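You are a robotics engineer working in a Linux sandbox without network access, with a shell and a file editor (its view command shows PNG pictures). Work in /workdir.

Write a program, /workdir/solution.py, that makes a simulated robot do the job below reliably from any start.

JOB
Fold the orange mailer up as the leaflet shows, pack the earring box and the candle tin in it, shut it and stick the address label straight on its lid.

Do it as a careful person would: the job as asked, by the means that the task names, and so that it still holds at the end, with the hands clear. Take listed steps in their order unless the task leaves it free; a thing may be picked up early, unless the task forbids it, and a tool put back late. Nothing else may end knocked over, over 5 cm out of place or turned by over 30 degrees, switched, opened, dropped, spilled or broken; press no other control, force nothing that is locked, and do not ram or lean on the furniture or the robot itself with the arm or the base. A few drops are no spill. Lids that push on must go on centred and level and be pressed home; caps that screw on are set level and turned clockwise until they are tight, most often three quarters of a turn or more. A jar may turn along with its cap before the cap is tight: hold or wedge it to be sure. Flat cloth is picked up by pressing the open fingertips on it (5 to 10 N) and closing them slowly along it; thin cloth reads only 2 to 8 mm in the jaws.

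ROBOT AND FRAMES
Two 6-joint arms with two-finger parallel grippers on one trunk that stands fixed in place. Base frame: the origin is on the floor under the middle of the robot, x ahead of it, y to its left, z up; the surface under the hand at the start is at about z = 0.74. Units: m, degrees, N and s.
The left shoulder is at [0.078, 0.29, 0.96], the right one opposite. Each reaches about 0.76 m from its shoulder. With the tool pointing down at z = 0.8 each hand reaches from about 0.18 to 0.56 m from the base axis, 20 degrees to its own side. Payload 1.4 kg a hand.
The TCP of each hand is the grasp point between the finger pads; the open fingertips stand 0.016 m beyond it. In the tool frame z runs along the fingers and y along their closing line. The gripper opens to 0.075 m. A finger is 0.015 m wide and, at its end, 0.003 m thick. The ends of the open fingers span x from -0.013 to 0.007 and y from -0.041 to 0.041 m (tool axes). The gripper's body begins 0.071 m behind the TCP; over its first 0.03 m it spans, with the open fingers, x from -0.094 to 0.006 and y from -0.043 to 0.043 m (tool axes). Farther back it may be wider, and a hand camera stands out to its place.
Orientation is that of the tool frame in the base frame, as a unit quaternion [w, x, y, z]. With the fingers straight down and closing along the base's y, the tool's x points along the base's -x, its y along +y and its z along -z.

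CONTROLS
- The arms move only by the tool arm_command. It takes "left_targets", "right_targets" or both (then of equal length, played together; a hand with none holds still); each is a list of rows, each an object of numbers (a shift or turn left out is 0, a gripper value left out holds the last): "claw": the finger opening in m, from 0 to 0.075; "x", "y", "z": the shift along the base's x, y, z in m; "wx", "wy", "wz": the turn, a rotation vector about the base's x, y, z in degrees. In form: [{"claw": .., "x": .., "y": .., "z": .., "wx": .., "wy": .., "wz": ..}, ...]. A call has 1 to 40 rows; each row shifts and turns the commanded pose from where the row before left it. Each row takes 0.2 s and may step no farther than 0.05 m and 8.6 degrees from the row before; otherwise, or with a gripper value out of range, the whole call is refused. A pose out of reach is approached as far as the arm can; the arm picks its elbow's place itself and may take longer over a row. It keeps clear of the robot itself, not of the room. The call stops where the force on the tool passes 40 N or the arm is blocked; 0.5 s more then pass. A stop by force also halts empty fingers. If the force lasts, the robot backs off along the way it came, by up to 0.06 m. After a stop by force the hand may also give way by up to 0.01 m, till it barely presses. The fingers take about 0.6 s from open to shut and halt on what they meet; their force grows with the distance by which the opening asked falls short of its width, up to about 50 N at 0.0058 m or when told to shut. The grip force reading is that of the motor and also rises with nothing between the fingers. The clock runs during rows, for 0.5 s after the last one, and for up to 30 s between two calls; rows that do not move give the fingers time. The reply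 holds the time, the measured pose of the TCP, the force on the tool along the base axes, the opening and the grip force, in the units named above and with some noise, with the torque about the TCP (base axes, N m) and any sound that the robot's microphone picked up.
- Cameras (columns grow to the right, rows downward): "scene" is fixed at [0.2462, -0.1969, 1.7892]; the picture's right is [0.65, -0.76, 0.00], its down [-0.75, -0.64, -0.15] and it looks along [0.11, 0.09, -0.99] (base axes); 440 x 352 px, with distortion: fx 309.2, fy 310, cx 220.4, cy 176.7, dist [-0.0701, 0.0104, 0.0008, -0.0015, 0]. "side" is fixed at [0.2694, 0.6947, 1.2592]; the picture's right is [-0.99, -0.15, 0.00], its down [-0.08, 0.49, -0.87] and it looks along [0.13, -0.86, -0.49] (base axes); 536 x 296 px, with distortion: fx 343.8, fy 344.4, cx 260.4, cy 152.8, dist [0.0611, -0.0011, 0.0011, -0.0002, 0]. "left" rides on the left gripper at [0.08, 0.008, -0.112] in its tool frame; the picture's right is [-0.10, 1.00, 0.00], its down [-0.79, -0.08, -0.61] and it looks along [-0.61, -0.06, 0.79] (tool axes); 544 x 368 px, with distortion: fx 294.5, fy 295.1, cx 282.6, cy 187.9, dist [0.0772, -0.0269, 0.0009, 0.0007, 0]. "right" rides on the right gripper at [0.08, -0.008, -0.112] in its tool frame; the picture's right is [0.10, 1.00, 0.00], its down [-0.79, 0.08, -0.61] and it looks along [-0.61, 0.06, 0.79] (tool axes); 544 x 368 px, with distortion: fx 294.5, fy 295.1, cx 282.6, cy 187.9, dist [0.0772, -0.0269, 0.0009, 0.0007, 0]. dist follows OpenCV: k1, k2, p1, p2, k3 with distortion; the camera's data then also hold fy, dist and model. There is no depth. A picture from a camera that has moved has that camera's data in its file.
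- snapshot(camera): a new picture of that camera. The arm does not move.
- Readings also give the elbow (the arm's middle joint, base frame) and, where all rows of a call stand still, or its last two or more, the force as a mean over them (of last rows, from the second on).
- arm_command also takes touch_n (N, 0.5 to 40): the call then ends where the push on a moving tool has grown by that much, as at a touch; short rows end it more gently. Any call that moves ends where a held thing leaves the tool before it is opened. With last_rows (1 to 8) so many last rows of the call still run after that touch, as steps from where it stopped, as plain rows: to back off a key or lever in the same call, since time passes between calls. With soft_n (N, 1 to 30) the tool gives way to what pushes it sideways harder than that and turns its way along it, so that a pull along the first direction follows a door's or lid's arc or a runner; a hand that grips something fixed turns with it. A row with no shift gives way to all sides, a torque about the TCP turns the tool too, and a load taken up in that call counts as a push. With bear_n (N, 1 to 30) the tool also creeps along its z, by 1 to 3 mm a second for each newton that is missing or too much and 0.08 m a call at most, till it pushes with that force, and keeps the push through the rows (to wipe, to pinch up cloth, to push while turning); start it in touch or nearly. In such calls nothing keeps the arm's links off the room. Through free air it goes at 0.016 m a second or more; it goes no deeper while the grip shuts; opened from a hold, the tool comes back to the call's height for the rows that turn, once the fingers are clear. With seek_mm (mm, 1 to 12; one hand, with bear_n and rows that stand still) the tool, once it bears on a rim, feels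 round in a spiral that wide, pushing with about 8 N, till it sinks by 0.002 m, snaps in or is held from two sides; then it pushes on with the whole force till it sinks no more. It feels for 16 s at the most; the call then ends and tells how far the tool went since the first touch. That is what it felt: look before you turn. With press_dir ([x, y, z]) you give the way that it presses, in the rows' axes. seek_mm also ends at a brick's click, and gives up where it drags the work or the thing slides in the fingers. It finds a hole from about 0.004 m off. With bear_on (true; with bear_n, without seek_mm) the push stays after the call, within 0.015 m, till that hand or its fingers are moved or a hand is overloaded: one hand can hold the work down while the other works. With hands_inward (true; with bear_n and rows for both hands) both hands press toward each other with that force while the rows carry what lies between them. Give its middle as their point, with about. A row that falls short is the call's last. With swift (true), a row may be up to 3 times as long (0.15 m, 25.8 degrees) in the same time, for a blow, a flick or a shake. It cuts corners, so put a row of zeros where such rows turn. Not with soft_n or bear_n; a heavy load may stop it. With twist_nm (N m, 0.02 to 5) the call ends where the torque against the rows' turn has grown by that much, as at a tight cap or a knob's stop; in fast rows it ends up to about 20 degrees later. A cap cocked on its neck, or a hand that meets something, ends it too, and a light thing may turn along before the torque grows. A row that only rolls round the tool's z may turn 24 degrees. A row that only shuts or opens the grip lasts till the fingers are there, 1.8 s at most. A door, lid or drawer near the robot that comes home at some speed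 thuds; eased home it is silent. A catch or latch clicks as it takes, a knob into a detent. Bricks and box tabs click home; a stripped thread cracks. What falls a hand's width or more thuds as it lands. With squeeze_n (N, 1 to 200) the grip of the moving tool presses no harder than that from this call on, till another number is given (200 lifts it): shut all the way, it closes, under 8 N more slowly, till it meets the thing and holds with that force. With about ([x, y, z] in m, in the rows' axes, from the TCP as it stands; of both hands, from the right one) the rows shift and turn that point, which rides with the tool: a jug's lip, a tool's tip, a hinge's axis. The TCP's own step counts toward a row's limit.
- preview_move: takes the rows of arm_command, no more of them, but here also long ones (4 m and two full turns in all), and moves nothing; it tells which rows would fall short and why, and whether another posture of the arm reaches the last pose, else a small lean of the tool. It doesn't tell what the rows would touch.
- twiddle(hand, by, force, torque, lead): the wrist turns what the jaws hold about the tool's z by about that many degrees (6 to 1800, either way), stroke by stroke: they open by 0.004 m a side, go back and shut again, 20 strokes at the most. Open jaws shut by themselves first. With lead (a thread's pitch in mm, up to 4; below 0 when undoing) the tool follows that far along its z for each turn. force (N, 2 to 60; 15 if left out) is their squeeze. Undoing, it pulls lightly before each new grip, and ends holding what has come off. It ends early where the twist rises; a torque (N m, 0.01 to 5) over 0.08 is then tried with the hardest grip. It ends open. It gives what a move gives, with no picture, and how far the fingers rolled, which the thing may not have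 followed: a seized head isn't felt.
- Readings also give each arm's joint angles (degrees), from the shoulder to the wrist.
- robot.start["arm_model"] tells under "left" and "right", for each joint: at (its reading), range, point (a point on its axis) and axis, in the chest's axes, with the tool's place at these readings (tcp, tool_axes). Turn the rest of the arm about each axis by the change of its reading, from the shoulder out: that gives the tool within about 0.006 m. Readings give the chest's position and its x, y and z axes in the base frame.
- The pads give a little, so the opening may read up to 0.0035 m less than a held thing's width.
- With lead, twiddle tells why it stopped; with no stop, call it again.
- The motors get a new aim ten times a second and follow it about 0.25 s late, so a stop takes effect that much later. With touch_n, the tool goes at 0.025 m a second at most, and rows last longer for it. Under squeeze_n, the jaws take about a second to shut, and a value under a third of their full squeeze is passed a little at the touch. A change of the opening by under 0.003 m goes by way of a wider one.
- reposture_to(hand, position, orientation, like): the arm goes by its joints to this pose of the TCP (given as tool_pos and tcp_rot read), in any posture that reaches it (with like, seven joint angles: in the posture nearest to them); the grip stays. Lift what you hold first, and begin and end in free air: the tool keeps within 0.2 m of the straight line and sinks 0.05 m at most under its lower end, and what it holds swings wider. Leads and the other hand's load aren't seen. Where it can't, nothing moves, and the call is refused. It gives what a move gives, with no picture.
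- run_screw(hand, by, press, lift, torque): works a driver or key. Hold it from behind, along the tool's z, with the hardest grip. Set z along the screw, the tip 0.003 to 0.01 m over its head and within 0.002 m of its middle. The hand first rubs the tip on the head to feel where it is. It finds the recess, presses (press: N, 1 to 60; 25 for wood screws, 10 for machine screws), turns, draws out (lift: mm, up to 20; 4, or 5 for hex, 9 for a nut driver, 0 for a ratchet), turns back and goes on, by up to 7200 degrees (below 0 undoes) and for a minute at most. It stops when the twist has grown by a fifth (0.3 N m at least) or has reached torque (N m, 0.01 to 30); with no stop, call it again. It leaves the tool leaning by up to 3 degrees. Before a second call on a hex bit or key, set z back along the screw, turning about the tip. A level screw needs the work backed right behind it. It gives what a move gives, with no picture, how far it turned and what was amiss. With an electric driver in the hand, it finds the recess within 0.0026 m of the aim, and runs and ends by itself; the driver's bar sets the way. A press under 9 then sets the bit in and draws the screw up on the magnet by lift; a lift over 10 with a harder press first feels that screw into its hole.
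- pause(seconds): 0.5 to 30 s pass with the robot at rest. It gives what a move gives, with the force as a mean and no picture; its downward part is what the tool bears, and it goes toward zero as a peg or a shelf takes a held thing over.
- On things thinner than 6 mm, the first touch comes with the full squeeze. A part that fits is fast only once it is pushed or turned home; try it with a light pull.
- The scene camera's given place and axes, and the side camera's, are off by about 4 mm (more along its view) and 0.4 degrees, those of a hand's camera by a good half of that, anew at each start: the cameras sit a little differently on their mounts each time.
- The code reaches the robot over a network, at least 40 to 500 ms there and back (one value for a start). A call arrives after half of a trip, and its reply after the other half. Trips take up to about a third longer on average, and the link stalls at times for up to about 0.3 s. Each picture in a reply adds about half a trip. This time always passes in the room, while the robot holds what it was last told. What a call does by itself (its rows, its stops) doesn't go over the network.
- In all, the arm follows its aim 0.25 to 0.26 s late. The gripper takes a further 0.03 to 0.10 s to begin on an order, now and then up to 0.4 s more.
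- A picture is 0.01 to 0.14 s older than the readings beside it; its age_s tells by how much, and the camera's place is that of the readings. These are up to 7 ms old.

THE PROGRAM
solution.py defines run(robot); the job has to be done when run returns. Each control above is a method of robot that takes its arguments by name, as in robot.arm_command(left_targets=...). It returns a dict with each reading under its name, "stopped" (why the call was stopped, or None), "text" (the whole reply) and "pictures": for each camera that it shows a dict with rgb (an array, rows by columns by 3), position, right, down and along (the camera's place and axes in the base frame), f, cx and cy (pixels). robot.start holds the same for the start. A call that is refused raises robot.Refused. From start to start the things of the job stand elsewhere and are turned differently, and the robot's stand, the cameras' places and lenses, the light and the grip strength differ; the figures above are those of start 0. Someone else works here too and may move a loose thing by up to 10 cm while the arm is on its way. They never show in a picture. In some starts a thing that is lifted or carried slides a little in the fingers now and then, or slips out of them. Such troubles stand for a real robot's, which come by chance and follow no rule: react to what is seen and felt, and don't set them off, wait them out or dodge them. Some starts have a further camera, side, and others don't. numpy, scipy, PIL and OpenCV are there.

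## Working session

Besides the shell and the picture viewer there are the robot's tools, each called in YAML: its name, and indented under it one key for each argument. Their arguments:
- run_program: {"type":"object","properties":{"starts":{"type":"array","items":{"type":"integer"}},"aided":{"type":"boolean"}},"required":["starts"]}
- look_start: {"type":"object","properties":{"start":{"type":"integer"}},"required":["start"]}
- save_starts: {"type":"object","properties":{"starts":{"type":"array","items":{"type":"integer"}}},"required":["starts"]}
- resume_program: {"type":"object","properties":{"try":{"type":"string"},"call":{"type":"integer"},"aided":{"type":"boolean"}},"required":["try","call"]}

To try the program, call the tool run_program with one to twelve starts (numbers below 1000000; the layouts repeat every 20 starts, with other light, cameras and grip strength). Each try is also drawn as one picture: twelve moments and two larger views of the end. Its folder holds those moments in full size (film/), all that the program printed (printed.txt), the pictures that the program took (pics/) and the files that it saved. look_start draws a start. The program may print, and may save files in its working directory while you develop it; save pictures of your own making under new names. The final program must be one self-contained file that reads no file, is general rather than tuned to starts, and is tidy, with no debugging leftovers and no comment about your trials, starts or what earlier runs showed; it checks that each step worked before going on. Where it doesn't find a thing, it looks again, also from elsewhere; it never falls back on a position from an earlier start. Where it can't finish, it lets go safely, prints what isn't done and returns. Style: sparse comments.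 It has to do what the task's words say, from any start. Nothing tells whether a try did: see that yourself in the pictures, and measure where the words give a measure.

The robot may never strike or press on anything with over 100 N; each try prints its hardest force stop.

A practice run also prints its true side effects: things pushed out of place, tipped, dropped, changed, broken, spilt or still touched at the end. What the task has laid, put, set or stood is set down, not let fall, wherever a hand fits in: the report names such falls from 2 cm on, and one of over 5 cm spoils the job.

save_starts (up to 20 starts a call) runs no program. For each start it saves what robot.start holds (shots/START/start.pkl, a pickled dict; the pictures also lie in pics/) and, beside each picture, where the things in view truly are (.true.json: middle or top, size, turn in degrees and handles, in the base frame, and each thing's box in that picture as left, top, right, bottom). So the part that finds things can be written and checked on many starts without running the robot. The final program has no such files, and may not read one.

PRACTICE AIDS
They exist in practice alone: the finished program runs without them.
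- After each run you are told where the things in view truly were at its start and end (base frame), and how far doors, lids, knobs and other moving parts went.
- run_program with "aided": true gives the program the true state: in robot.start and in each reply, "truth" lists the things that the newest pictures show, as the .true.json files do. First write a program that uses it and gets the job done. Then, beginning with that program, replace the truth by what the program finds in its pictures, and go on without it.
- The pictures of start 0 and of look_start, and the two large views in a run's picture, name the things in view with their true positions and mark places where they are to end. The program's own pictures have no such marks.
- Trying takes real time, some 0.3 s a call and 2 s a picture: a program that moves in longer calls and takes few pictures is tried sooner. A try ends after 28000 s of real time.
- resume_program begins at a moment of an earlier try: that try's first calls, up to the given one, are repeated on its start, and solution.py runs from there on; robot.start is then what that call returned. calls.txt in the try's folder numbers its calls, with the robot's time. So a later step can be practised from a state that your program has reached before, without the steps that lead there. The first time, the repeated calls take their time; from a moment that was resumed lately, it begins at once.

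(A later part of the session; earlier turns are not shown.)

```bash
cd /workdir; ls dev runs | head -120
```

```text
dev:
__pycache__
card.py
coll.py
core.py
d1.py
d17.pkl
d2.py
d3.py
d4.py
dry.py
kin.py
lab.py
lab2.py
lab3.py
lg.py
m.py
p037.py
stages.py
t1.py
t2.py
t3.py
t4.py
t5.py
t6.py
t7.py
t8.py
t9.py
tools.py

runs:
002_start2
003_start17
004_start17
005_start17
006_start17
007_start17
008_start17
009_start17
010_start17
011_start17
012_start17
012_start3
013_start17
014_start17
015_start17
016_start17
017_start17
018_start17
019_start17
020_start17
021_start17
022_start17
023_start17
024_start17
025_start17
026_start17
027_start17
028_start17
029_start17
030_start17
031_start17
032_start17
033_start17
034_start17
035_start17
036_start17
037_start17
038_start17
039_start17
040_start17
041_start17
```

```bash
cd /workdir; cat dev/core.py
```

```text
import re

import cv2
import numpy as np
from scipy.spatial.transform import Rotation

TABLE = 0.74
HANDS = ('left', 'right')
SIDE = {'left': 1, 'right': -1}


class Trouble(Exception):
    pass


# ---------------------------------------------------------------- geometry

def rx(a):
    c, s = np.cos(np.radians(a)), np.sin(np.radians(a))
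    return np.array([[1, 0, 0], [0, c, -s], [0, s, c]])


def ry(a):
    c, s = np.cos(np.radians(a)), np.sin(np.radians(a))
    return np.array([[c, 0, s], [0, 1, 0], [-s, 0, c]])


def rz(a):
    c, s = np.cos(np.radians(a)), np.sin(np.radians(a))
    return np.array([[c, -s, 0], [s, c, 0], [0, 0, 1]])


def turn(v):
    return cv2.Rodrigues(np.radians(np.asarray(v, float)))[0]


def unturn(R):
    return np.degrees(Rotation.from_matrix(R).as_rotvec())


def wrap(a):
    return (a + 180) % 360 - 180


def polar(r, a):
    return r * np.array([np.cos(np.radians(a)), np.sin(np.radians(a))])


DOWN = np.diag([-1.0, 1.0, -1.0])


def tilt(az, pitch=0, roll=0):
    """Tool down, its slanted side facing az degrees left of +y; pitch tips it that way, roll to its left."""
    return rz(90 + az) @ ry(-pitch) @ rx(roll) @ DOWN


# ---------------------------------------------------------------- arms

LIMITS = np.array([[-148, 173], [-88, 118], [2, 175], [-88, 88], [2, 178], [-118, 118]], float)
STIFFNESS = np.array([85, 85, 85, 15, 15, 12.0])
DEAD_BAND = np.array([0.27, 0.75, 0.46, 0.42, 0.42, 0.42])
UPPER, FORE, WRIST, BEND = 0.264, 0.2525, 0.0744, 13.65
FLANGE = np.array([0.044, 0, 0.1663])
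TIP = np.array([-0.001, 0, 0.016])


def chain(q, sg):
    """TCP, tool axes, and a point and direction of each joint's axis."""
    o = np.array([0.06, sg * 0.3, 0.9609])
    R = rz(-sg * q[0])
    points, axes = [o], [np.array([0, 0, -sg * 1.0])]
    for step, angle in (((0.02, 0, 0), q[1]), ((0, 0, UPPER), q[2] - BEND), ((0, 0, FORE), q[3] + BEND)):
        o = o + R @ step
        points.append(o)
        axes.append(R[:, 1])
        R = R @ ry(angle)
    o = o + WRIST * R[:, 2]
    axes.append(-sg * R[:, 0])
    R = R @ rx(-sg * (q[4] - 90))
    axes.append(-sg * R[:, 2])
    R = R @ rz(-sg * q[5])
    return o + R @ FLANGE, R, np.array(points + [o, o]), np.array(axes)


def solve(p, R, sg):
    """Joint angles for a TCP pose, and the room left to the limits (mm of stretch or degrees)."""
    w = p - R @ FLANGE - [0.06, sg * 0.3, 0.9609]
    az = np.degrees(np.arctan2(w[1], w[0]))
    M = rz(-az) @ R
    pitch = np.arctan2(M[0, 2], M[2, 2]) % (2 * np.pi)
    r = np.hypot(w[0], w[1]) - 0.02 - WRIST * np.sin(pitch)
    z = w[2] - WRIST * np.cos(pitch)
    e = np.arccos(np.clip((r * r + z * z - UPPER ** 2 - FORE ** 2) / (2 * UPPER * FORE), -1, 1))
    q2 = np.degrees(np.arctan2(r, z) - np.arctan2(FORE * np.sin(e), UPPER + FORE * np.cos(e)))
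    q3 = np.degrees(e) + BEND
    q = np.array([-sg * az, q2, q3, np.degrees(pitch) - q2 - q3,
                  90 + sg * np.degrees(np.arcsin(np.clip(M[1, 2], -1, 1))),
                  -sg * np.degrees(np.arctan2(M[1, 0], M[1, 1]))])
    room = min((q - LIMITS[:, 0]).min(), (LIMITS[:, 1] - q).min(), 1000 * (UPPER + FORE - np.hypot(r, z)))
    return q, room


BLADE = np.array([(-1, 2, 13, 4), (-5, 3, 3, 7), (-3, 5, -12, 9), (-19, 5, -12, 9), (-5, 8, -33, 12), (-25, 8, -33, 12),
                  (-42, 8, -33, 12), (-6, 12, -55, 14), (-32, 12, -55, 14), (-58, 12, -55, 14), (-82, 12, -58, 13)]) / 1000
PALM = np.array([(x, y, -76, 17) for x in (-80, -56, -32, -8) for y in (-28, 0, 28)]
                + [(-44, 0, z, 33) for z in (-105, -130, -155, -180)]
                + [(x, 0, -122, 10) for x in (0, 20, 40, 60)] + [(90, 0, -123, 25)]) / 1000
TRUNK = [(np.eye(3), np.array([0, 0, 0.87]), np.array([0.145, 0.45, 0.025])),
         (np.eye(3), np.array([0, 0, 1.2]), np.array([0.07, 0.07, 0.35]))]


def spheres(q, sg, claw):
    """Centres and radii of spheres that cover an arm from its elbow on."""
    p, R, J, axes = chain(q, sg)
    blade = BLADE + [0, claw / 2, 0, 0]
    hand = np.vstack([blade, blade * [1, -1, 1, 1], PALM])
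    links = np.vstack([J[4] + np.outer([-0.015, 0.03, 0.07], sg * axes[4]), J[3] + np.outer([-0.015, 0.015], axes[3]),
                       np.linspace(J[2], J[3], 7)[:-1]])
    return np.vstack([p + hand[:, :3] @ R.T, links]), np.r_[hand[:, 3], np.full(len(links), 0.038)]


def gap(body, boxes):
    """The least distance of the spheres from the table and the boxes (stacked axes, centres, half sizes)."""
    centres, radii = body
    R, c, half = boxes
    out = np.maximum(np.abs((centres - c[:, None]) @ R) - half[:, None], 0)
    return min((np.sqrt((out * out).sum(2)) - radii).min(), (centres[:, 2] - radii).min() - TABLE)


def apart(a, b):
    return (np.linalg.norm(a[0][:, None] - b[0], axis=2) - a[1][:, None] - b[1]).min()


def route(start, goal, room, margin):
    """Joint waypoints that keep room(q) over the margin, except close to the two ends."""
    lever = np.resize([7, 7, 5, 4, 3, 2.0], len(start)) / 1000
    far = lambda a, b: np.linalg.norm((a - b) * lever)
    ends = [(q, room(q) - 0.003) for q in (start, goal)]

    def free(a, b):
        steps = np.linspace(a, b, int(far(a, b) / 0.012) + 2)[1:]
        return all(room(q) >= min([margin] + [r + 0.15 * far(q, e) for e, r in ends]) for q in steps)

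    if free(start, goal):
        return [start, goal]
    if len(start) > 6:
        return None
    rng = np.random.default_rng(0)
    trees = [[[start]], [[goal]]]
    for k in range(1500):
        spread = 15 + k / 15
        aim = np.clip(start + rng.random() * (goal - start) + spread * rng.uniform(-1, 1, 6), *(LIMITS + [5, -5]).T)
        a = min(trees[k % 2], key=lambda path: far(path[-1], aim))
        q = a[-1] + (aim - a[-1]) * min(1, 0.08 / far(aim, a[-1]))
        if solve(*chain(q, 1)[:2], 1)[1] < 4 or q[2] < BEND + 10 or not free(a[-1], q):
            continue
        trees[k % 2].append(a + [q])
        b = min(trees[1 - k % 2], key=lambda path: far(path[-1], q))
        if free(q, b[-1]):
            path = (a + [q] + b[::-1])[::1 - 2 * (k % 2)]
            for _ in range(40):
                i, j = np.sort(rng.uniform(0, len(path) - 1, 2))
                u, v = (path[int(t)] + t % 1 * (path[int(t) + 1] - path[int(t)]) for t in (i, j))
                if int(j) > int(i) and free(u, v):
                    path = path[:int(i) + 1] + [u, v] + path[int(j) + 1:]
            return path
    return None


class Way:
    """A waypoint: a fingertip's place (finger +1 or -1, 0 for their middle) and the force it exerts."""

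    def __init__(self, tip, R, claw, finger=0, force=(0, 0, 0), speed=0.15):
        self.R, self.claw, self.speed = R, claw, speed
        self.force = np.asarray(force, float)
        self.tip = np.asarray(tip, float)
        self.p = self.tip - R @ (TIP + [0, finger * claw / 2, 0])


class Arm:
    def __init__(self, name, reply):
        self.name, self.sg = name, SIDE[name]
        self.offset = np.zeros(6)
        self.bias = np.zeros(6)
        self.drag = np.zeros(6)
        self.read(reply)
        self.claw = self.opening
        self.lost = self.reset = False
        self.resync()

    def read(self, reply):
        w, x, y, z = reply[self.name + '_tcp_rot']
        self.seen = np.array(reply[self.name + '_tool_pos']), Rotation.from_quat([x, y, z, w]).as_matrix()
        self.q = solve(*self.seen, self.sg)[0]
        self.opening = reply[self.name + '_opening']
        self.force = np.array(reply.get(self.name + '_mean force', reply[self.name + '_wrist_force']))

    def resync(self):
        self.sent = self.seen
        self.aim = self.q.copy()
        self.push = np.zeros(3)
        self.drag[:] = 0

    def pose(self):
        return chain(self.q + self.offset, self.sg)[:2]

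    def tip(self, finger=0):
        p, R = self.pose()
        return p + R @ (TIP + [0, finger * self.opening / 2, 0])

    def aimed(self):
        return chain(self.aim + self.offset, self.sg)[:2]

    def give(self, q, force):
        """Joint deflections that make the fingertip exert this force."""
        p, R, points, axes = chain(q, self.sg)
        return np.degrees(np.cross(axes, p + R @ TIP - points) @ force / STIFFNESS)

    def steps(self, a, b):
        """How many rows the leg from state a to waypoint b needs."""
        p, R, force = a
        q = solve(b.p, b.R, self.sg)[0]
        sunk = np.linalg.norm(chain(q + self.give(q, b.force - force), self.sg)[0] - chain(q, self.sg)[0])
        far = np.linalg.norm(b.p - p) + sunk
        spin = np.linalg.norm(unturn(b.R @ R.T))
        return int(np.ceil(max(far / (0.2 * b.speed), spin / min(6.0, 1.0 + 45 * b.speed), 1) - 1e-6))

    def rows(self, p, R, force, claw):
        q = solve(p, R, self.sg)[0] - self.offset
        self.drag = np.clip(self.drag + (q - self.aim) / 0.08, -1, 1)
        self.aim, self.push, self.claw, self.reset = q, force, claw, False
        p, R = chain(q + self.drag * DEAD_BAND - self.bias + self.give(q, force), self.sg)[:2]
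        shift, spin = p - self.sent[0], unturn(R @ self.sent[1].T)
        scale = min(1, 0.049 / (np.linalg.norm(shift) + 1e-9), 8.5 / (np.linalg.norm(spin) + 1e-9))
        shift, spin = shift * scale, spin * scale
        self.sent = self.sent[0] + shift, turn(spin) @ self.sent[1]
        row = dict(zip(('x', 'y', 'z', 'wx', 'wy', 'wz'), map(float, np.r_[shift, spin])))
        return dict(row, claw=float(np.clip(claw, 0, 0.075)))


class Rig:
    def __init__(self, robot):
        self.robot = robot
        self.arms = {h: Arm(h, robot.start) for h in HANDS}
        self.text = ''

    def call(self, control, **arguments):
        reply = getattr(self.robot, control)(**arguments)
        if 'left_tool_pos' in reply:
            for arm in self.arms.values():
                arm.read(reply)
        self.text += reply['text']
        return reply

    def move(self, paths, hold=0, **options):
        """Plays the hands' waypoints leg by leg together. Returns why it stopped early, or None."""
        self.text = ''
        arms = [self.arms[h] for h in paths]
        state = {a.name: (*a.aimed(), a.push) for a in arms}
        plan = {a.name: [] for a in arms}
        for leg in range(max(map(len, paths.values()))):
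            ways = {a.name: paths[a.name][min(leg, len(paths[a.name]) - 1)] for a in arms}
            n = max(a.steps(state[a.name], ways[a.name]) for a in arms)
            for a in arms:
                (p, R, force), w = state[a.name], ways[a.name]
                spin = unturn(w.R @ R.T)
                for t in np.arange(1, n + 1) / n:
                    plan[a.name].append((p + t * (w.p - p), turn(t * spin) @ R, force + t * (w.force - force), w.claw))
                state[a.name] = w.p, w.R, w.force
        return self.play({h: rows + rows[-1:] * hold for h, rows in plan.items()}, **options)

    def play(self, plan, carrying=False, **options):
        count, first = len(next(iter(plan.values()))), 0
        while first < count:
            part = {h: rows[first:first + 40] for h, rows in plan.items()}
            for a in self.arms.values():
                if a.reset and a.name not in plan and a.push.any():
                    part[a.name] = [(*a.aimed(), a.push, a.claw)] * min(40, count - first)
            reply = self.call('arm_command', **options,
                              **{h + '_targets': [self.arms[h].rows(*s) for s in rows] for h, rows in part.items()})
            stop = reply['stopped'] or ('out of reach' if 'out of reach' in reply['text'] else None)
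            if not stop:
                first += 40
                continue
            for a in self.arms.values():
                if a.name in plan:
                    a.resync()
                    a.lost |= not reply['stopped']
                elif reply['stopped']:
                    a.sent, a.reset = a.seen, True
            row = re.search(r'row (\d+)', stop)
            if carrying or 'left the tool' not in stop or not row:
                return stop
            first += max(int(row.group(1)) - 1, 1)
        return None

    def anchor(self, arm):
        """After a row out of reach the commanded pose is unknown; this sets it to the present one."""
        p, R = arm.seen
        self.call('reposture_to', hand=arm.name, position=p.tolist(),
                  orientation=np.roll(Rotation.from_matrix(R).as_quat(), 1).tolist())
        arm.resync()
        arm.sent, arm.lost = (p, R), False

    def obstacles(self):
        return TRUNK

    def travel(self, goals, margin=0.02):
        """Takes the hands through free air to these waypoints, together where they can, else in the given order."""
        arms = [self.arms[h] for h in goals]
        for a in arms:
            if a.lost:
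                self.anchor(a)
        boxes = [np.array(v) for v in zip(*self.obstacles())]
        ends = []
        for a in arms:
            q, room = solve(goals[a.name].p, goals[a.name].R, a.sg)
            if room < 0:
                raise Trouble(f'the {a.name} hand cannot reach {goals[a.name].tip.round(3)}')
            ends.append(q)

        def room(q):
            body = {a.name: spheres(a.q + a.offset, a.sg, a.claw) for a in self.arms.values() if a not in arms}
            for a, joints in zip(arms, q.reshape(-1, 6)):
                body[a.name] = spheres(joints, a.sg, max(a.claw, goals[a.name].claw))
            return min([gap(body[h], boxes) for h in goals] + [apart(*body.values()) - 0.012])

        path = route(np.concatenate([a.aim + a.offset for a in arms]), np.concatenate(ends), room, margin)
        if path is None and len(arms) > 1:
            for h in goals:
                self.travel({h: goals[h]}, margin)
            return
        if path is None:
            raise Trouble(f'no free way for the {arms[0].name} hand')
        fine = np.vstack([path[:1]] + [np.linspace(a, b, 12)[1:] for a, b in zip(path, path[1:])]).reshape(-1, len(arms), 6)
        cost = np.full(len(fine) - 1, 1e-6)
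        for k, a in enumerate(arms):
            poses = [chain(q, a.sg)[:2] for q in fine[:, k]]
            cost = np.maximum(cost, [max(np.linalg.norm(p1 - p0) / 0.042, np.linalg.norm(unturn(R1 @ R0.T)) / 7.5)
                                     for (p0, R0), (p1, R1) in zip(poses, poses[1:])])
        clock = np.r_[0, np.cumsum(cost)]
        ticks = np.linspace(0, clock[-1], int(clock[-1]) + 2)[1:]
        plan = {}
        for k, a in enumerate(arms):
            joints = np.array([np.interp(ticks, clock, column) for column in fine[:, k].T]).T
            plan[a.name] = [(*chain(q, a.sg)[:2], np.zeros(3), goals[a.name].claw) for q in joints]
        stop = self.play(plan)
        if stop:
            raise Trouble(f'a move through free air was stopped: {stop}')

    def settle(self, *hands, within=0.001):
        """Takes out what friction and sag have left, for hands in free air."""
        for _ in range(3):
            rows = {}
            for a in map(self.arms.get, hands):
                (p, R), (p0, R0) = a.aimed(), a.pose()
                if np.linalg.norm(p - p0) < within:
                    continue
                miss = a.aim - a.q
                moved = np.abs(a.drag) > 0.99
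                a.bias = np.clip(a.bias - np.where(moved, miss, 0), -2, 2)
                a.drag = np.where(np.abs(miss) > 0.06, np.sign(miss), a.drag)
                rows[a.name + '_targets'] = [a.rows(p, R, a.push, a.claw)]
            if not rows:
                return
            self.call('arm_command', **rows)
```

```bash
cd /workdir; cat dev/card.py dev/lab3.py dev/stages.py; cat solution.py
```

```text
from core import *

# ---------------------------------------------------------------- the mailer (mm; x right, y toward the lid)

CARD = 3.0


def _both(half):
    return half + [(-x, y) for x, y in half[::-1]]


def _panels():
    """name: (parent, a point of its crease, the crease's axis, outline in the flat blank)"""
    ear = [(79.8, 55), (124.5, 55), (127, 57.5), (127, 91), (103, 105), (79.8, 107)]
    panels = {
        'base': (None, (0, 0), (0, 0), _both([(83.2, -51.5), (83.2, 51.5)])),
        'front': ('base', (0, -51.5), (-1, 0),
                  _both([(2, -98.7), (7.5, -101.5), (11, -109.5), (79.8, -109.5), (79.8, -51.5)])),
        'back': ('base', (0, 51.5), (1, 0), _both([(79.8, 51.5), (79.8, 109.3)])),
        'lid': ('back', (0, 109.3), (1, 0), _both([(72, 109.3), (72, 209)])),
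        'flap': ('lid', (0, 209), (1, 0), _both([(67, 209), (67, 243), (65.5, 250), (61, 256.5), (54, 260), (48, 261)])),
    }
    for s, end in ((1, '+'), (-1, '-')):
        for name, parent, x, outline in (
                ('outer', 'base', 83.2, [(83.2, -53), (141.2, -53), (141.2, 53), (83.2, 53)]),
                ('top', 'outer' + end, 141.2, [(141.2, -48.7), (148, -48.7), (148, 48.7), (141.2, 48.7)]),
                ('inner', 'top' + end, 148, [(148, -48.5), (204.5, -46), (204.5, -11), (207, -9), (207, 9), (204.5, 11),
                                             (204.5, 46), (148, 48.5)]),
                ('front ear', 'front', 79.8, [(x, -y) for x, y in ear[::-1]]),
                ('back ear', 'back', 79.8, ear),
                ('wing', 'lid', 72, [(72, 111), (80, 112.5), (88, 116), (97, 122.5), (105, 131), (113, 142), (121, 154),
                                     (121, 185), (72, 201.5)])):
            panels[name + end] = parent, (s * x, 0), (0, -s), [(s * x, y) for x, y in outline[::s]]
    return {n: (p, np.r_[o, CARD / 2], np.r_[a, 0.0], np.c_[np.array(v), np.full(len(v), CARD / 2)])
            for n, (p, o, a, v) in panels.items()}


PANELS = _panels()


def fold(angles, R=np.eye(3), t=np.zeros(3)):
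    """Each panel's rotation and shift from the flat blank, for these crease angles and this pose of the base."""
    frames = {'base': (R, t)}
    for name, (parent, origin, axis, _) in PANELS.items():
        if parent:
            Rp, tp = frames[parent]
            Rc = Rp @ turn(axis * angles.get(name, 0.0))
            frames[name] = Rc, tp + (Rp - Rc) @ origin
    return frames


def panel_boxes(frames):
    """Bounding boxes (axes, centre, half size) of the panels, in metres."""
    boxes = []
    for name, (R, t) in frames.items():
        low, high = PANELS[name][3].min(0), PANELS[name][3].max(0)
        boxes.append((R, (R @ (low + high) / 2 + t) / 1000, (high - low + [0, 0, CARD]) / 2000))
    return boxes
from core import *
import pickle,glob
np.set_printoptions(suppress=True,linewidth=200)
OFF17={'left':np.array([0.66,-1.55,2.4,-2.63,0.72,1.49]),'right':np.array([-0.94,0.66,0.12,0.72,-0.99,-2.21])}
N=None
TRUE={'front wall':'front','back wall':'back','lid':'lid','tuck flap':'flap',**{a+' '+b:c+d for a,d in(('right','+'),('left','-')) for b,c in(('front ear','front ear'),('back ear','back ear'),('outer wall','outer'),('wall top','top'),('inner wall','inner'),('lid wing','wing'))}}
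class Lab(Rig):
    """fingertip places in mm in the mailer's frame"""
    def __init__(s,robot,run=None,n=0):
        Rig.__init__(s,robot); s.n=n; s.log=[]; s.states={}; s.last={}; s.truth={}
        if run:
            s.states={k:v for k,v in pickle.load(open(glob.glob('/workdir/runs/%s_*/states.pkl'%run)[0],'rb')).items() if k<=n}
            s.__dict__.update(pickle.loads(s.states[n]))
            for a in s.arms.values(): a.lost=getattr(a,'lost',False); a.reset=getattr(a,'reset',False)
    def dry(s): return type(s.robot).__name__=='Mock'
    def keep(s): s.states[s.n]=pickle.dumps({k:v for k,v in s.__dict__.items() if k not in('robot','log','states','n')})
    def call(s,control,**a):
        if control!='arm_command': s.keep()
        r=Rig.call(s,control,**a); s.n+=1
        if 'truth' in r: s.truth={t['name']:t for t in r['truth']}
        s.known={**s.truth,**getattr(s,'known',{})} if s.dry() else {**getattr(s,'known',{}),**s.truth}
        s.log.append((control,r,{h:a.q.copy() for h,a in s.arms.items()},{h:a.opening for h,a in s.arms.items()}))
        notes=[l for l in r['text'].split('\n') if not l.startswith(('t:','left_','right_','chest','truth','stops so far','stopped')) and 'joints allow' not in l and l.strip()]
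        if control!='snapshot' and (r['stopped'] or notes): print('  !',s.n,r['stopped'],notes)
        return r
    def move(s,*a,**k): s.keep(); return Rig.move(s,*a,**k)
    def save(s): s.keep(); pickle.dump(s.log,open('log.pkl','wb')); pickle.dump(s.states,open('states.pkl','wb'))
    def setup(s,cx,cy,yaw,off=None):
        s.o=np.array([cx,cy,TABLE]); s.M=rz(yaw)
        if off:
            for h in HANDS: s.arms[h].offset=off[h]
    def way(s,h,w):
        """w=(xyz, R, claw, finger, force, speed); R, claw, finger, speed are sticky"""
        w=list(w)+[None]*6; l=s.last.get(h,[None,None,40,0,None,150])
        for k in (0,1,2,3,5):
            if w[k] is None: w[k]=l[k]
        s.last[h]=w[:6]
        W=Way(s.o+s.M@(np.array(w[0],float)/1000),s.M@w[1],w[2]/1000,w[3],s.M@np.array((0,0,0) if w[4] is None else w[4],float),w[5]/1000)
        q,room=solve(W.p,W.R,SIDE[h])
        if room<2: print('  REACH',h,np.round(w[0]),q.round(),round(room,1))
        return W
    def mv(s,left=None,right=None,tag='',settle=False,**kw):
        paths={h:[s.way(h,w) for w in p] for h,p in (('left',left),('right',right)) if p}
        stop=s.move(paths,**kw)
        if stop and 'touch_n' not in kw: raise Trouble('stopped at call %d: %s'%(s.n,stop))
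        if settle: s.settle(*(paths if settle is True else [settle]))
        for h in paths if tag and not s.dry() else ():
            a=s.arms[h]
            print(s.n,tag,h[0],'cmd',np.round(s.last[h][0]).astype(int),'at',(s.M.T@(a.tip(s.last[h][3])-s.o)*1000).round(1),'F',(s.M.T@a.force).round().astype(int),'op',round(a.opening*1000,1),s.state() if h==list(paths)[-1] else '')
    def angles(s): return {v:s.known['orange mailer '+k]['now'] for k,v in TRUE.items() if 'orange mailer '+k in s.known}
    def obstacles(s):
        I=np.eye(3); B=TRUNK+[(I,np.array([0.433,-0.323,0.778]),np.array([0.075,0.06,0.04])),(I,np.array([0.8,0,0.9]),np.array([0.12,0.4,0.2]))]
        B+=[(I,np.array(s.known[n]['centre']),np.array([0.033,0.033,0.009])) for n in ('earring box','candle tin') if n in s.known]
        return B+panel_boxes(fold({**s.angles(),**getattr(s,'assume',{})},s.M,s.o*1000))
    def go(s,tag='',margin=0.02,**goals):
        s.keep(); s.travel({h:s.way(h,w) for h,w in goals.items()},margin)
    def ang(s,n): return s.known.get('orange mailer '+n,{}).get('now',np.nan)
    def state(s):
        T=s.truth; ab=lambda n:''.join(w[0] if w not in ('lid','wing') else w[:2] for w in n.split()[2:])
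        m=T.get('orange mailer'); pos=''
        if m: pos='%s y%+.0f t%s'%((s.M.T@(np.array(m['centre'])-s.o)*1000).round().astype(int),wrap(m['yaw']-np.degrees(np.arctan2(s.M[1,0],s.M[0,0]))),m['tilt'])
        return '| '+pos+' '+' '.join('%s=%.0f'%(ab(n),t['now']) for n,t in sorted(T.items()) if 'now' in t and n.startswith('orange') and abs(t['now'])>0.9)
    def see(s,*cams):
        T={}
        for c in cams or ('side',): s.call('snapshot',camera=c); T.update(s.truth)
        s.truth=T
        if not s.dry(): print('  ',s.n,'SEE',s.state())
        return T
    def track(s,*cams):
        if s.dry(): return s.see(*cams)
        m=(s.see(*cams) if cams else s.truth)['orange mailer']; s.setup(*m['centre'][:2],m['yaw'])
    def pause(s,t): s.call('pause',seconds=t)
from card import *
def on(panel,ang,pose,pt,R):
    Rp,tp=fold(ang,*pose)[panel]; return Rp@np.array(pt,float)+tp,Rp@R
def tipped(a):
    R=rx(-a); o=np.array([0,51.5,1.5]); return R,o-R@o
FLAT=(np.eye(3),np.zeros(3))
def backframe(L):
    m=L.truth['orange mailer back wall']['centre']; yaw=L.truth['orange mailer']['yaw']
    c=np.array(m[:2])-(rz(yaw)@[0,0.0804,0])[:2]; L.setup(*c,yaw)
def lean(az,lx,ly): return turn((-ly,lx,0))@tilt(az)
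MIR=np.diag([-1.,1,1])
def mir(path,s):
    """mirror a right-side path to the left (s=-1)"""
    if s>0: return path
    out=[]
    for w in path:
        w=list(w)+[None]*(6-len(w))
        if w[0] is not None: w[0]=MIR@np.array(w[0],float)
        if w[1] is not None: w[1]=MIR@w[1]@np.diag([1.,-1,1])
        if w[3] is not None: w[3]=-w[3]
        if w[4] is not None: w[4]=MIR@np.array(w[4],float)
        out.append(w)
    return out
def both(L,s,work=None,other=None,**k):
    w,o=('right','left') if s>0 else ('left','right')
    L.mv(**{h:mir(p,s) for h,p in ((w,work),(o,other)) if p},**k)
def goes(L,s,work=None,other=None,**k):
    w,o=('right','left') if s>0 else ('left','right')
    L.go(**{h:mir([p],s)[0] for h,p in ((o,other),(w,work)) if p},**k)
def flap_pt(a,b1,b2,r,y=0,off=1.5):
    """point on the right inner panel's outer face, r from its crease, and the inward normal"""
    R,t=fold({'outer+':a,'top+':b1,'inner+':b2})['inner+']
    return R@[148+r,y,1.5-off]+t,R[:,2]
from lab3 import *
H=tilt(-90,28,0); HOLD=(-50,-51.5,17)
def pinch_front(L,s,H=H,**k):
    """the other hand takes the front wall"""
    f=L.ang('front wall'); y=-51.5-36/np.tan(np.radians(f))
    goes(L,s,other=((-50-85*H[0,2]*0.7,y,85),H,46,0),**k)
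    both(L,s,other=[((-50,y+2,30),N,N,N,N,100),((-50,y+4,16),N,N,N,N,60)],settle=True)
    both(L,s,other=[((-50,-52.5,16),N,0)],hold=3,tag='pinch')
def slide(L,s,cx,cy,yaw,H=H):
    c0=L.o[:2].copy(); y0=np.degrees(np.arctan2(L.M[1,0],L.M[0,0])); P=[]; h='left' if s>0 else 'right'
    for t in (0.25,0.5,0.75,1):
        L.setup(*(c0+t*(np.array([cx,cy])-c0)),y0+t*(yaw-y0)); P.append(L.way(h,mir([((-50,-52.5,17.5),H,0,0,N,100)],s)[0]))
    L.move({h:P})
def press(L,s,F=14): both(L,s,other=[(HOLD,H,0,0,(0,0,-F),60)])
def ears(L,s):
    def back(e,F):
        x,y=polar(35,-e)+polar(7,90-e); k=(-15,45,90,125,155)
        R=lean(np.interp(e,k,(0,-20,-40,-55,-60)),np.interp(e,k,(42,42,35,30,25)),np.interp(e,k,(0,-15,-20,-25,-30)))
        return ((80+x,51.5+y,12),R,2,0,(*polar(F,-90-e),0),80)
    def front(e,F):
        x,y=polar(35,e)+polar(7,e-90)
        return ((80+x,-51.5+y,12),lean(-60,30,np.interp(e,(0,90,155),(-15,-5,0))),2,0,(*polar(F,90+e),0),80)
    goes(L,s,work=((150,80,30),lean(0,42,0),2,0))
    both(L,s,work=[((135,74,14),N,N,N,N,100),back(-15,0)],settle='right' if s>0 else 'left')
    for es in ((10,45),(70,90),(110,125),(140,155)): both(L,s,work=[back(e,3.2) for e in es],tag=es[-1])
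    L.pause(3)
    both(L,s,work=[back(120,0),back(80,0),back(55,0),((140,0,35),N,N,N,N,150),((155,-75,35),lean(-60,30,-15)),((125,-75,14),),front(-15,0)],tag='rest')
    for es in ((10,45),(70,90),(110,125),(140,155)): both(L,s,work=[front(e,3.2) for e in es],tag=es[-1])
    L.pause(3)
    both(L,s,work=[front(120,0),front(80,0),front(55,0),((145,-15,35),N,N,N,N,150)],tag='rest')
def lid_up(L,s):
    R=tilt(0,0,40)
    both(L,s,work=[((160,20,60),R,2,0,N,150),((160,120,90),),((108,118,90),N,N,N,N,100),((108,75,100),),((108,56,100),N,N,N,(0,-1,0),60)],tag='lid')
    L.pause(2)
    both(L,s,work=[((108,80,100),N,N,N,N,60),((165,80,95),N,N,N,N,150)],tag='off')
def roll(L,s,y=-5):
    U=tilt(0,0,24); B=tilt(0,30,15)
    goes(L,s,work=((216,-30,30),U,2,1))
    both(L,s,other=[(HOLD,H,0,0,N,100),((-50,-51.5,44),N,0,N,N,60)],work=[((216,-30,12),N,2,1,N,60),((216,-30,3),U)],tag='raised')
    both(L,s,work=[((204,-30,2),N,N,N,(-3,0,0),50)],tag='under')
    def chord(f,Ln,Fa,Ft,R=U,v=50):
        x,z=polar(Ln,f); fx,fz=polar(-Fa,f)+polar(Ft,f+90)
        return ((83.2+x,-30,z-12),R,2,1,(fx,0,fz),v)
    both(L,s,other=[(HOLD,N,0,N,N,60),(N,N,0,N,(0,0,-14),60)],work=[chord(10,120,4,1),chord(14,119,4.5,1.5)],tag='down')
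    def push(a,b,F,claw,r=40,R=B,y=y):
        p,n=flap_pt(a,b/2,b/2,r,y,3); return (p,R,claw,1,n*F,60)
    both(L,s,work=[chord(25,118,4,2),chord(38,117,3,2.4)],tag='38')
    both(L,s,work=[push(50,20,2.5,2,R=tilt(0,15,22),y=-20),push(70,20,2.5,20)],tag='70')
    both(L,s,work=[push(80,22,3,40),push(90,26,3.5,56)],tag='90')
    both(L,s,work=[push(90,65,4,56)],tag='90,65')
    both(L,s,work=[push(90,95,4,56)],tag='90,95')
    both(L,s,work=[push(90,115,3,56,42)],tag='90,115')
    both(L,s,work=[((43,y,30),tilt(0,30,10),50,1,(0,0,-3),50)],tag='down')
    for c,z in ((38,24),(26,22),(16,22),(7,22)):
        both(L,s,work=[((81-c/2,y,z),tilt(0,30,c/6),c,0,(-1,0,-c/12),50)],hold=1,tag='sq%d'%c)
import sys; sys.path.insert(0,'/workdir/dev')
from stages import *
def run(robot):
    L=Lab(robot,'040',89); s=1
    try:
        lid_up(L,s); L.track('side','right'); roll(L,s)
        L.see('side','right'); L.pause(2)
        both(L,s,work=[((80,-5,22),N,30)],hold=2,tag='open')
        both(L,s,work=[((80,-25,85),N,N,N,N,100)],tag='up'); L.see('side','right')
    finally: L.save()
```

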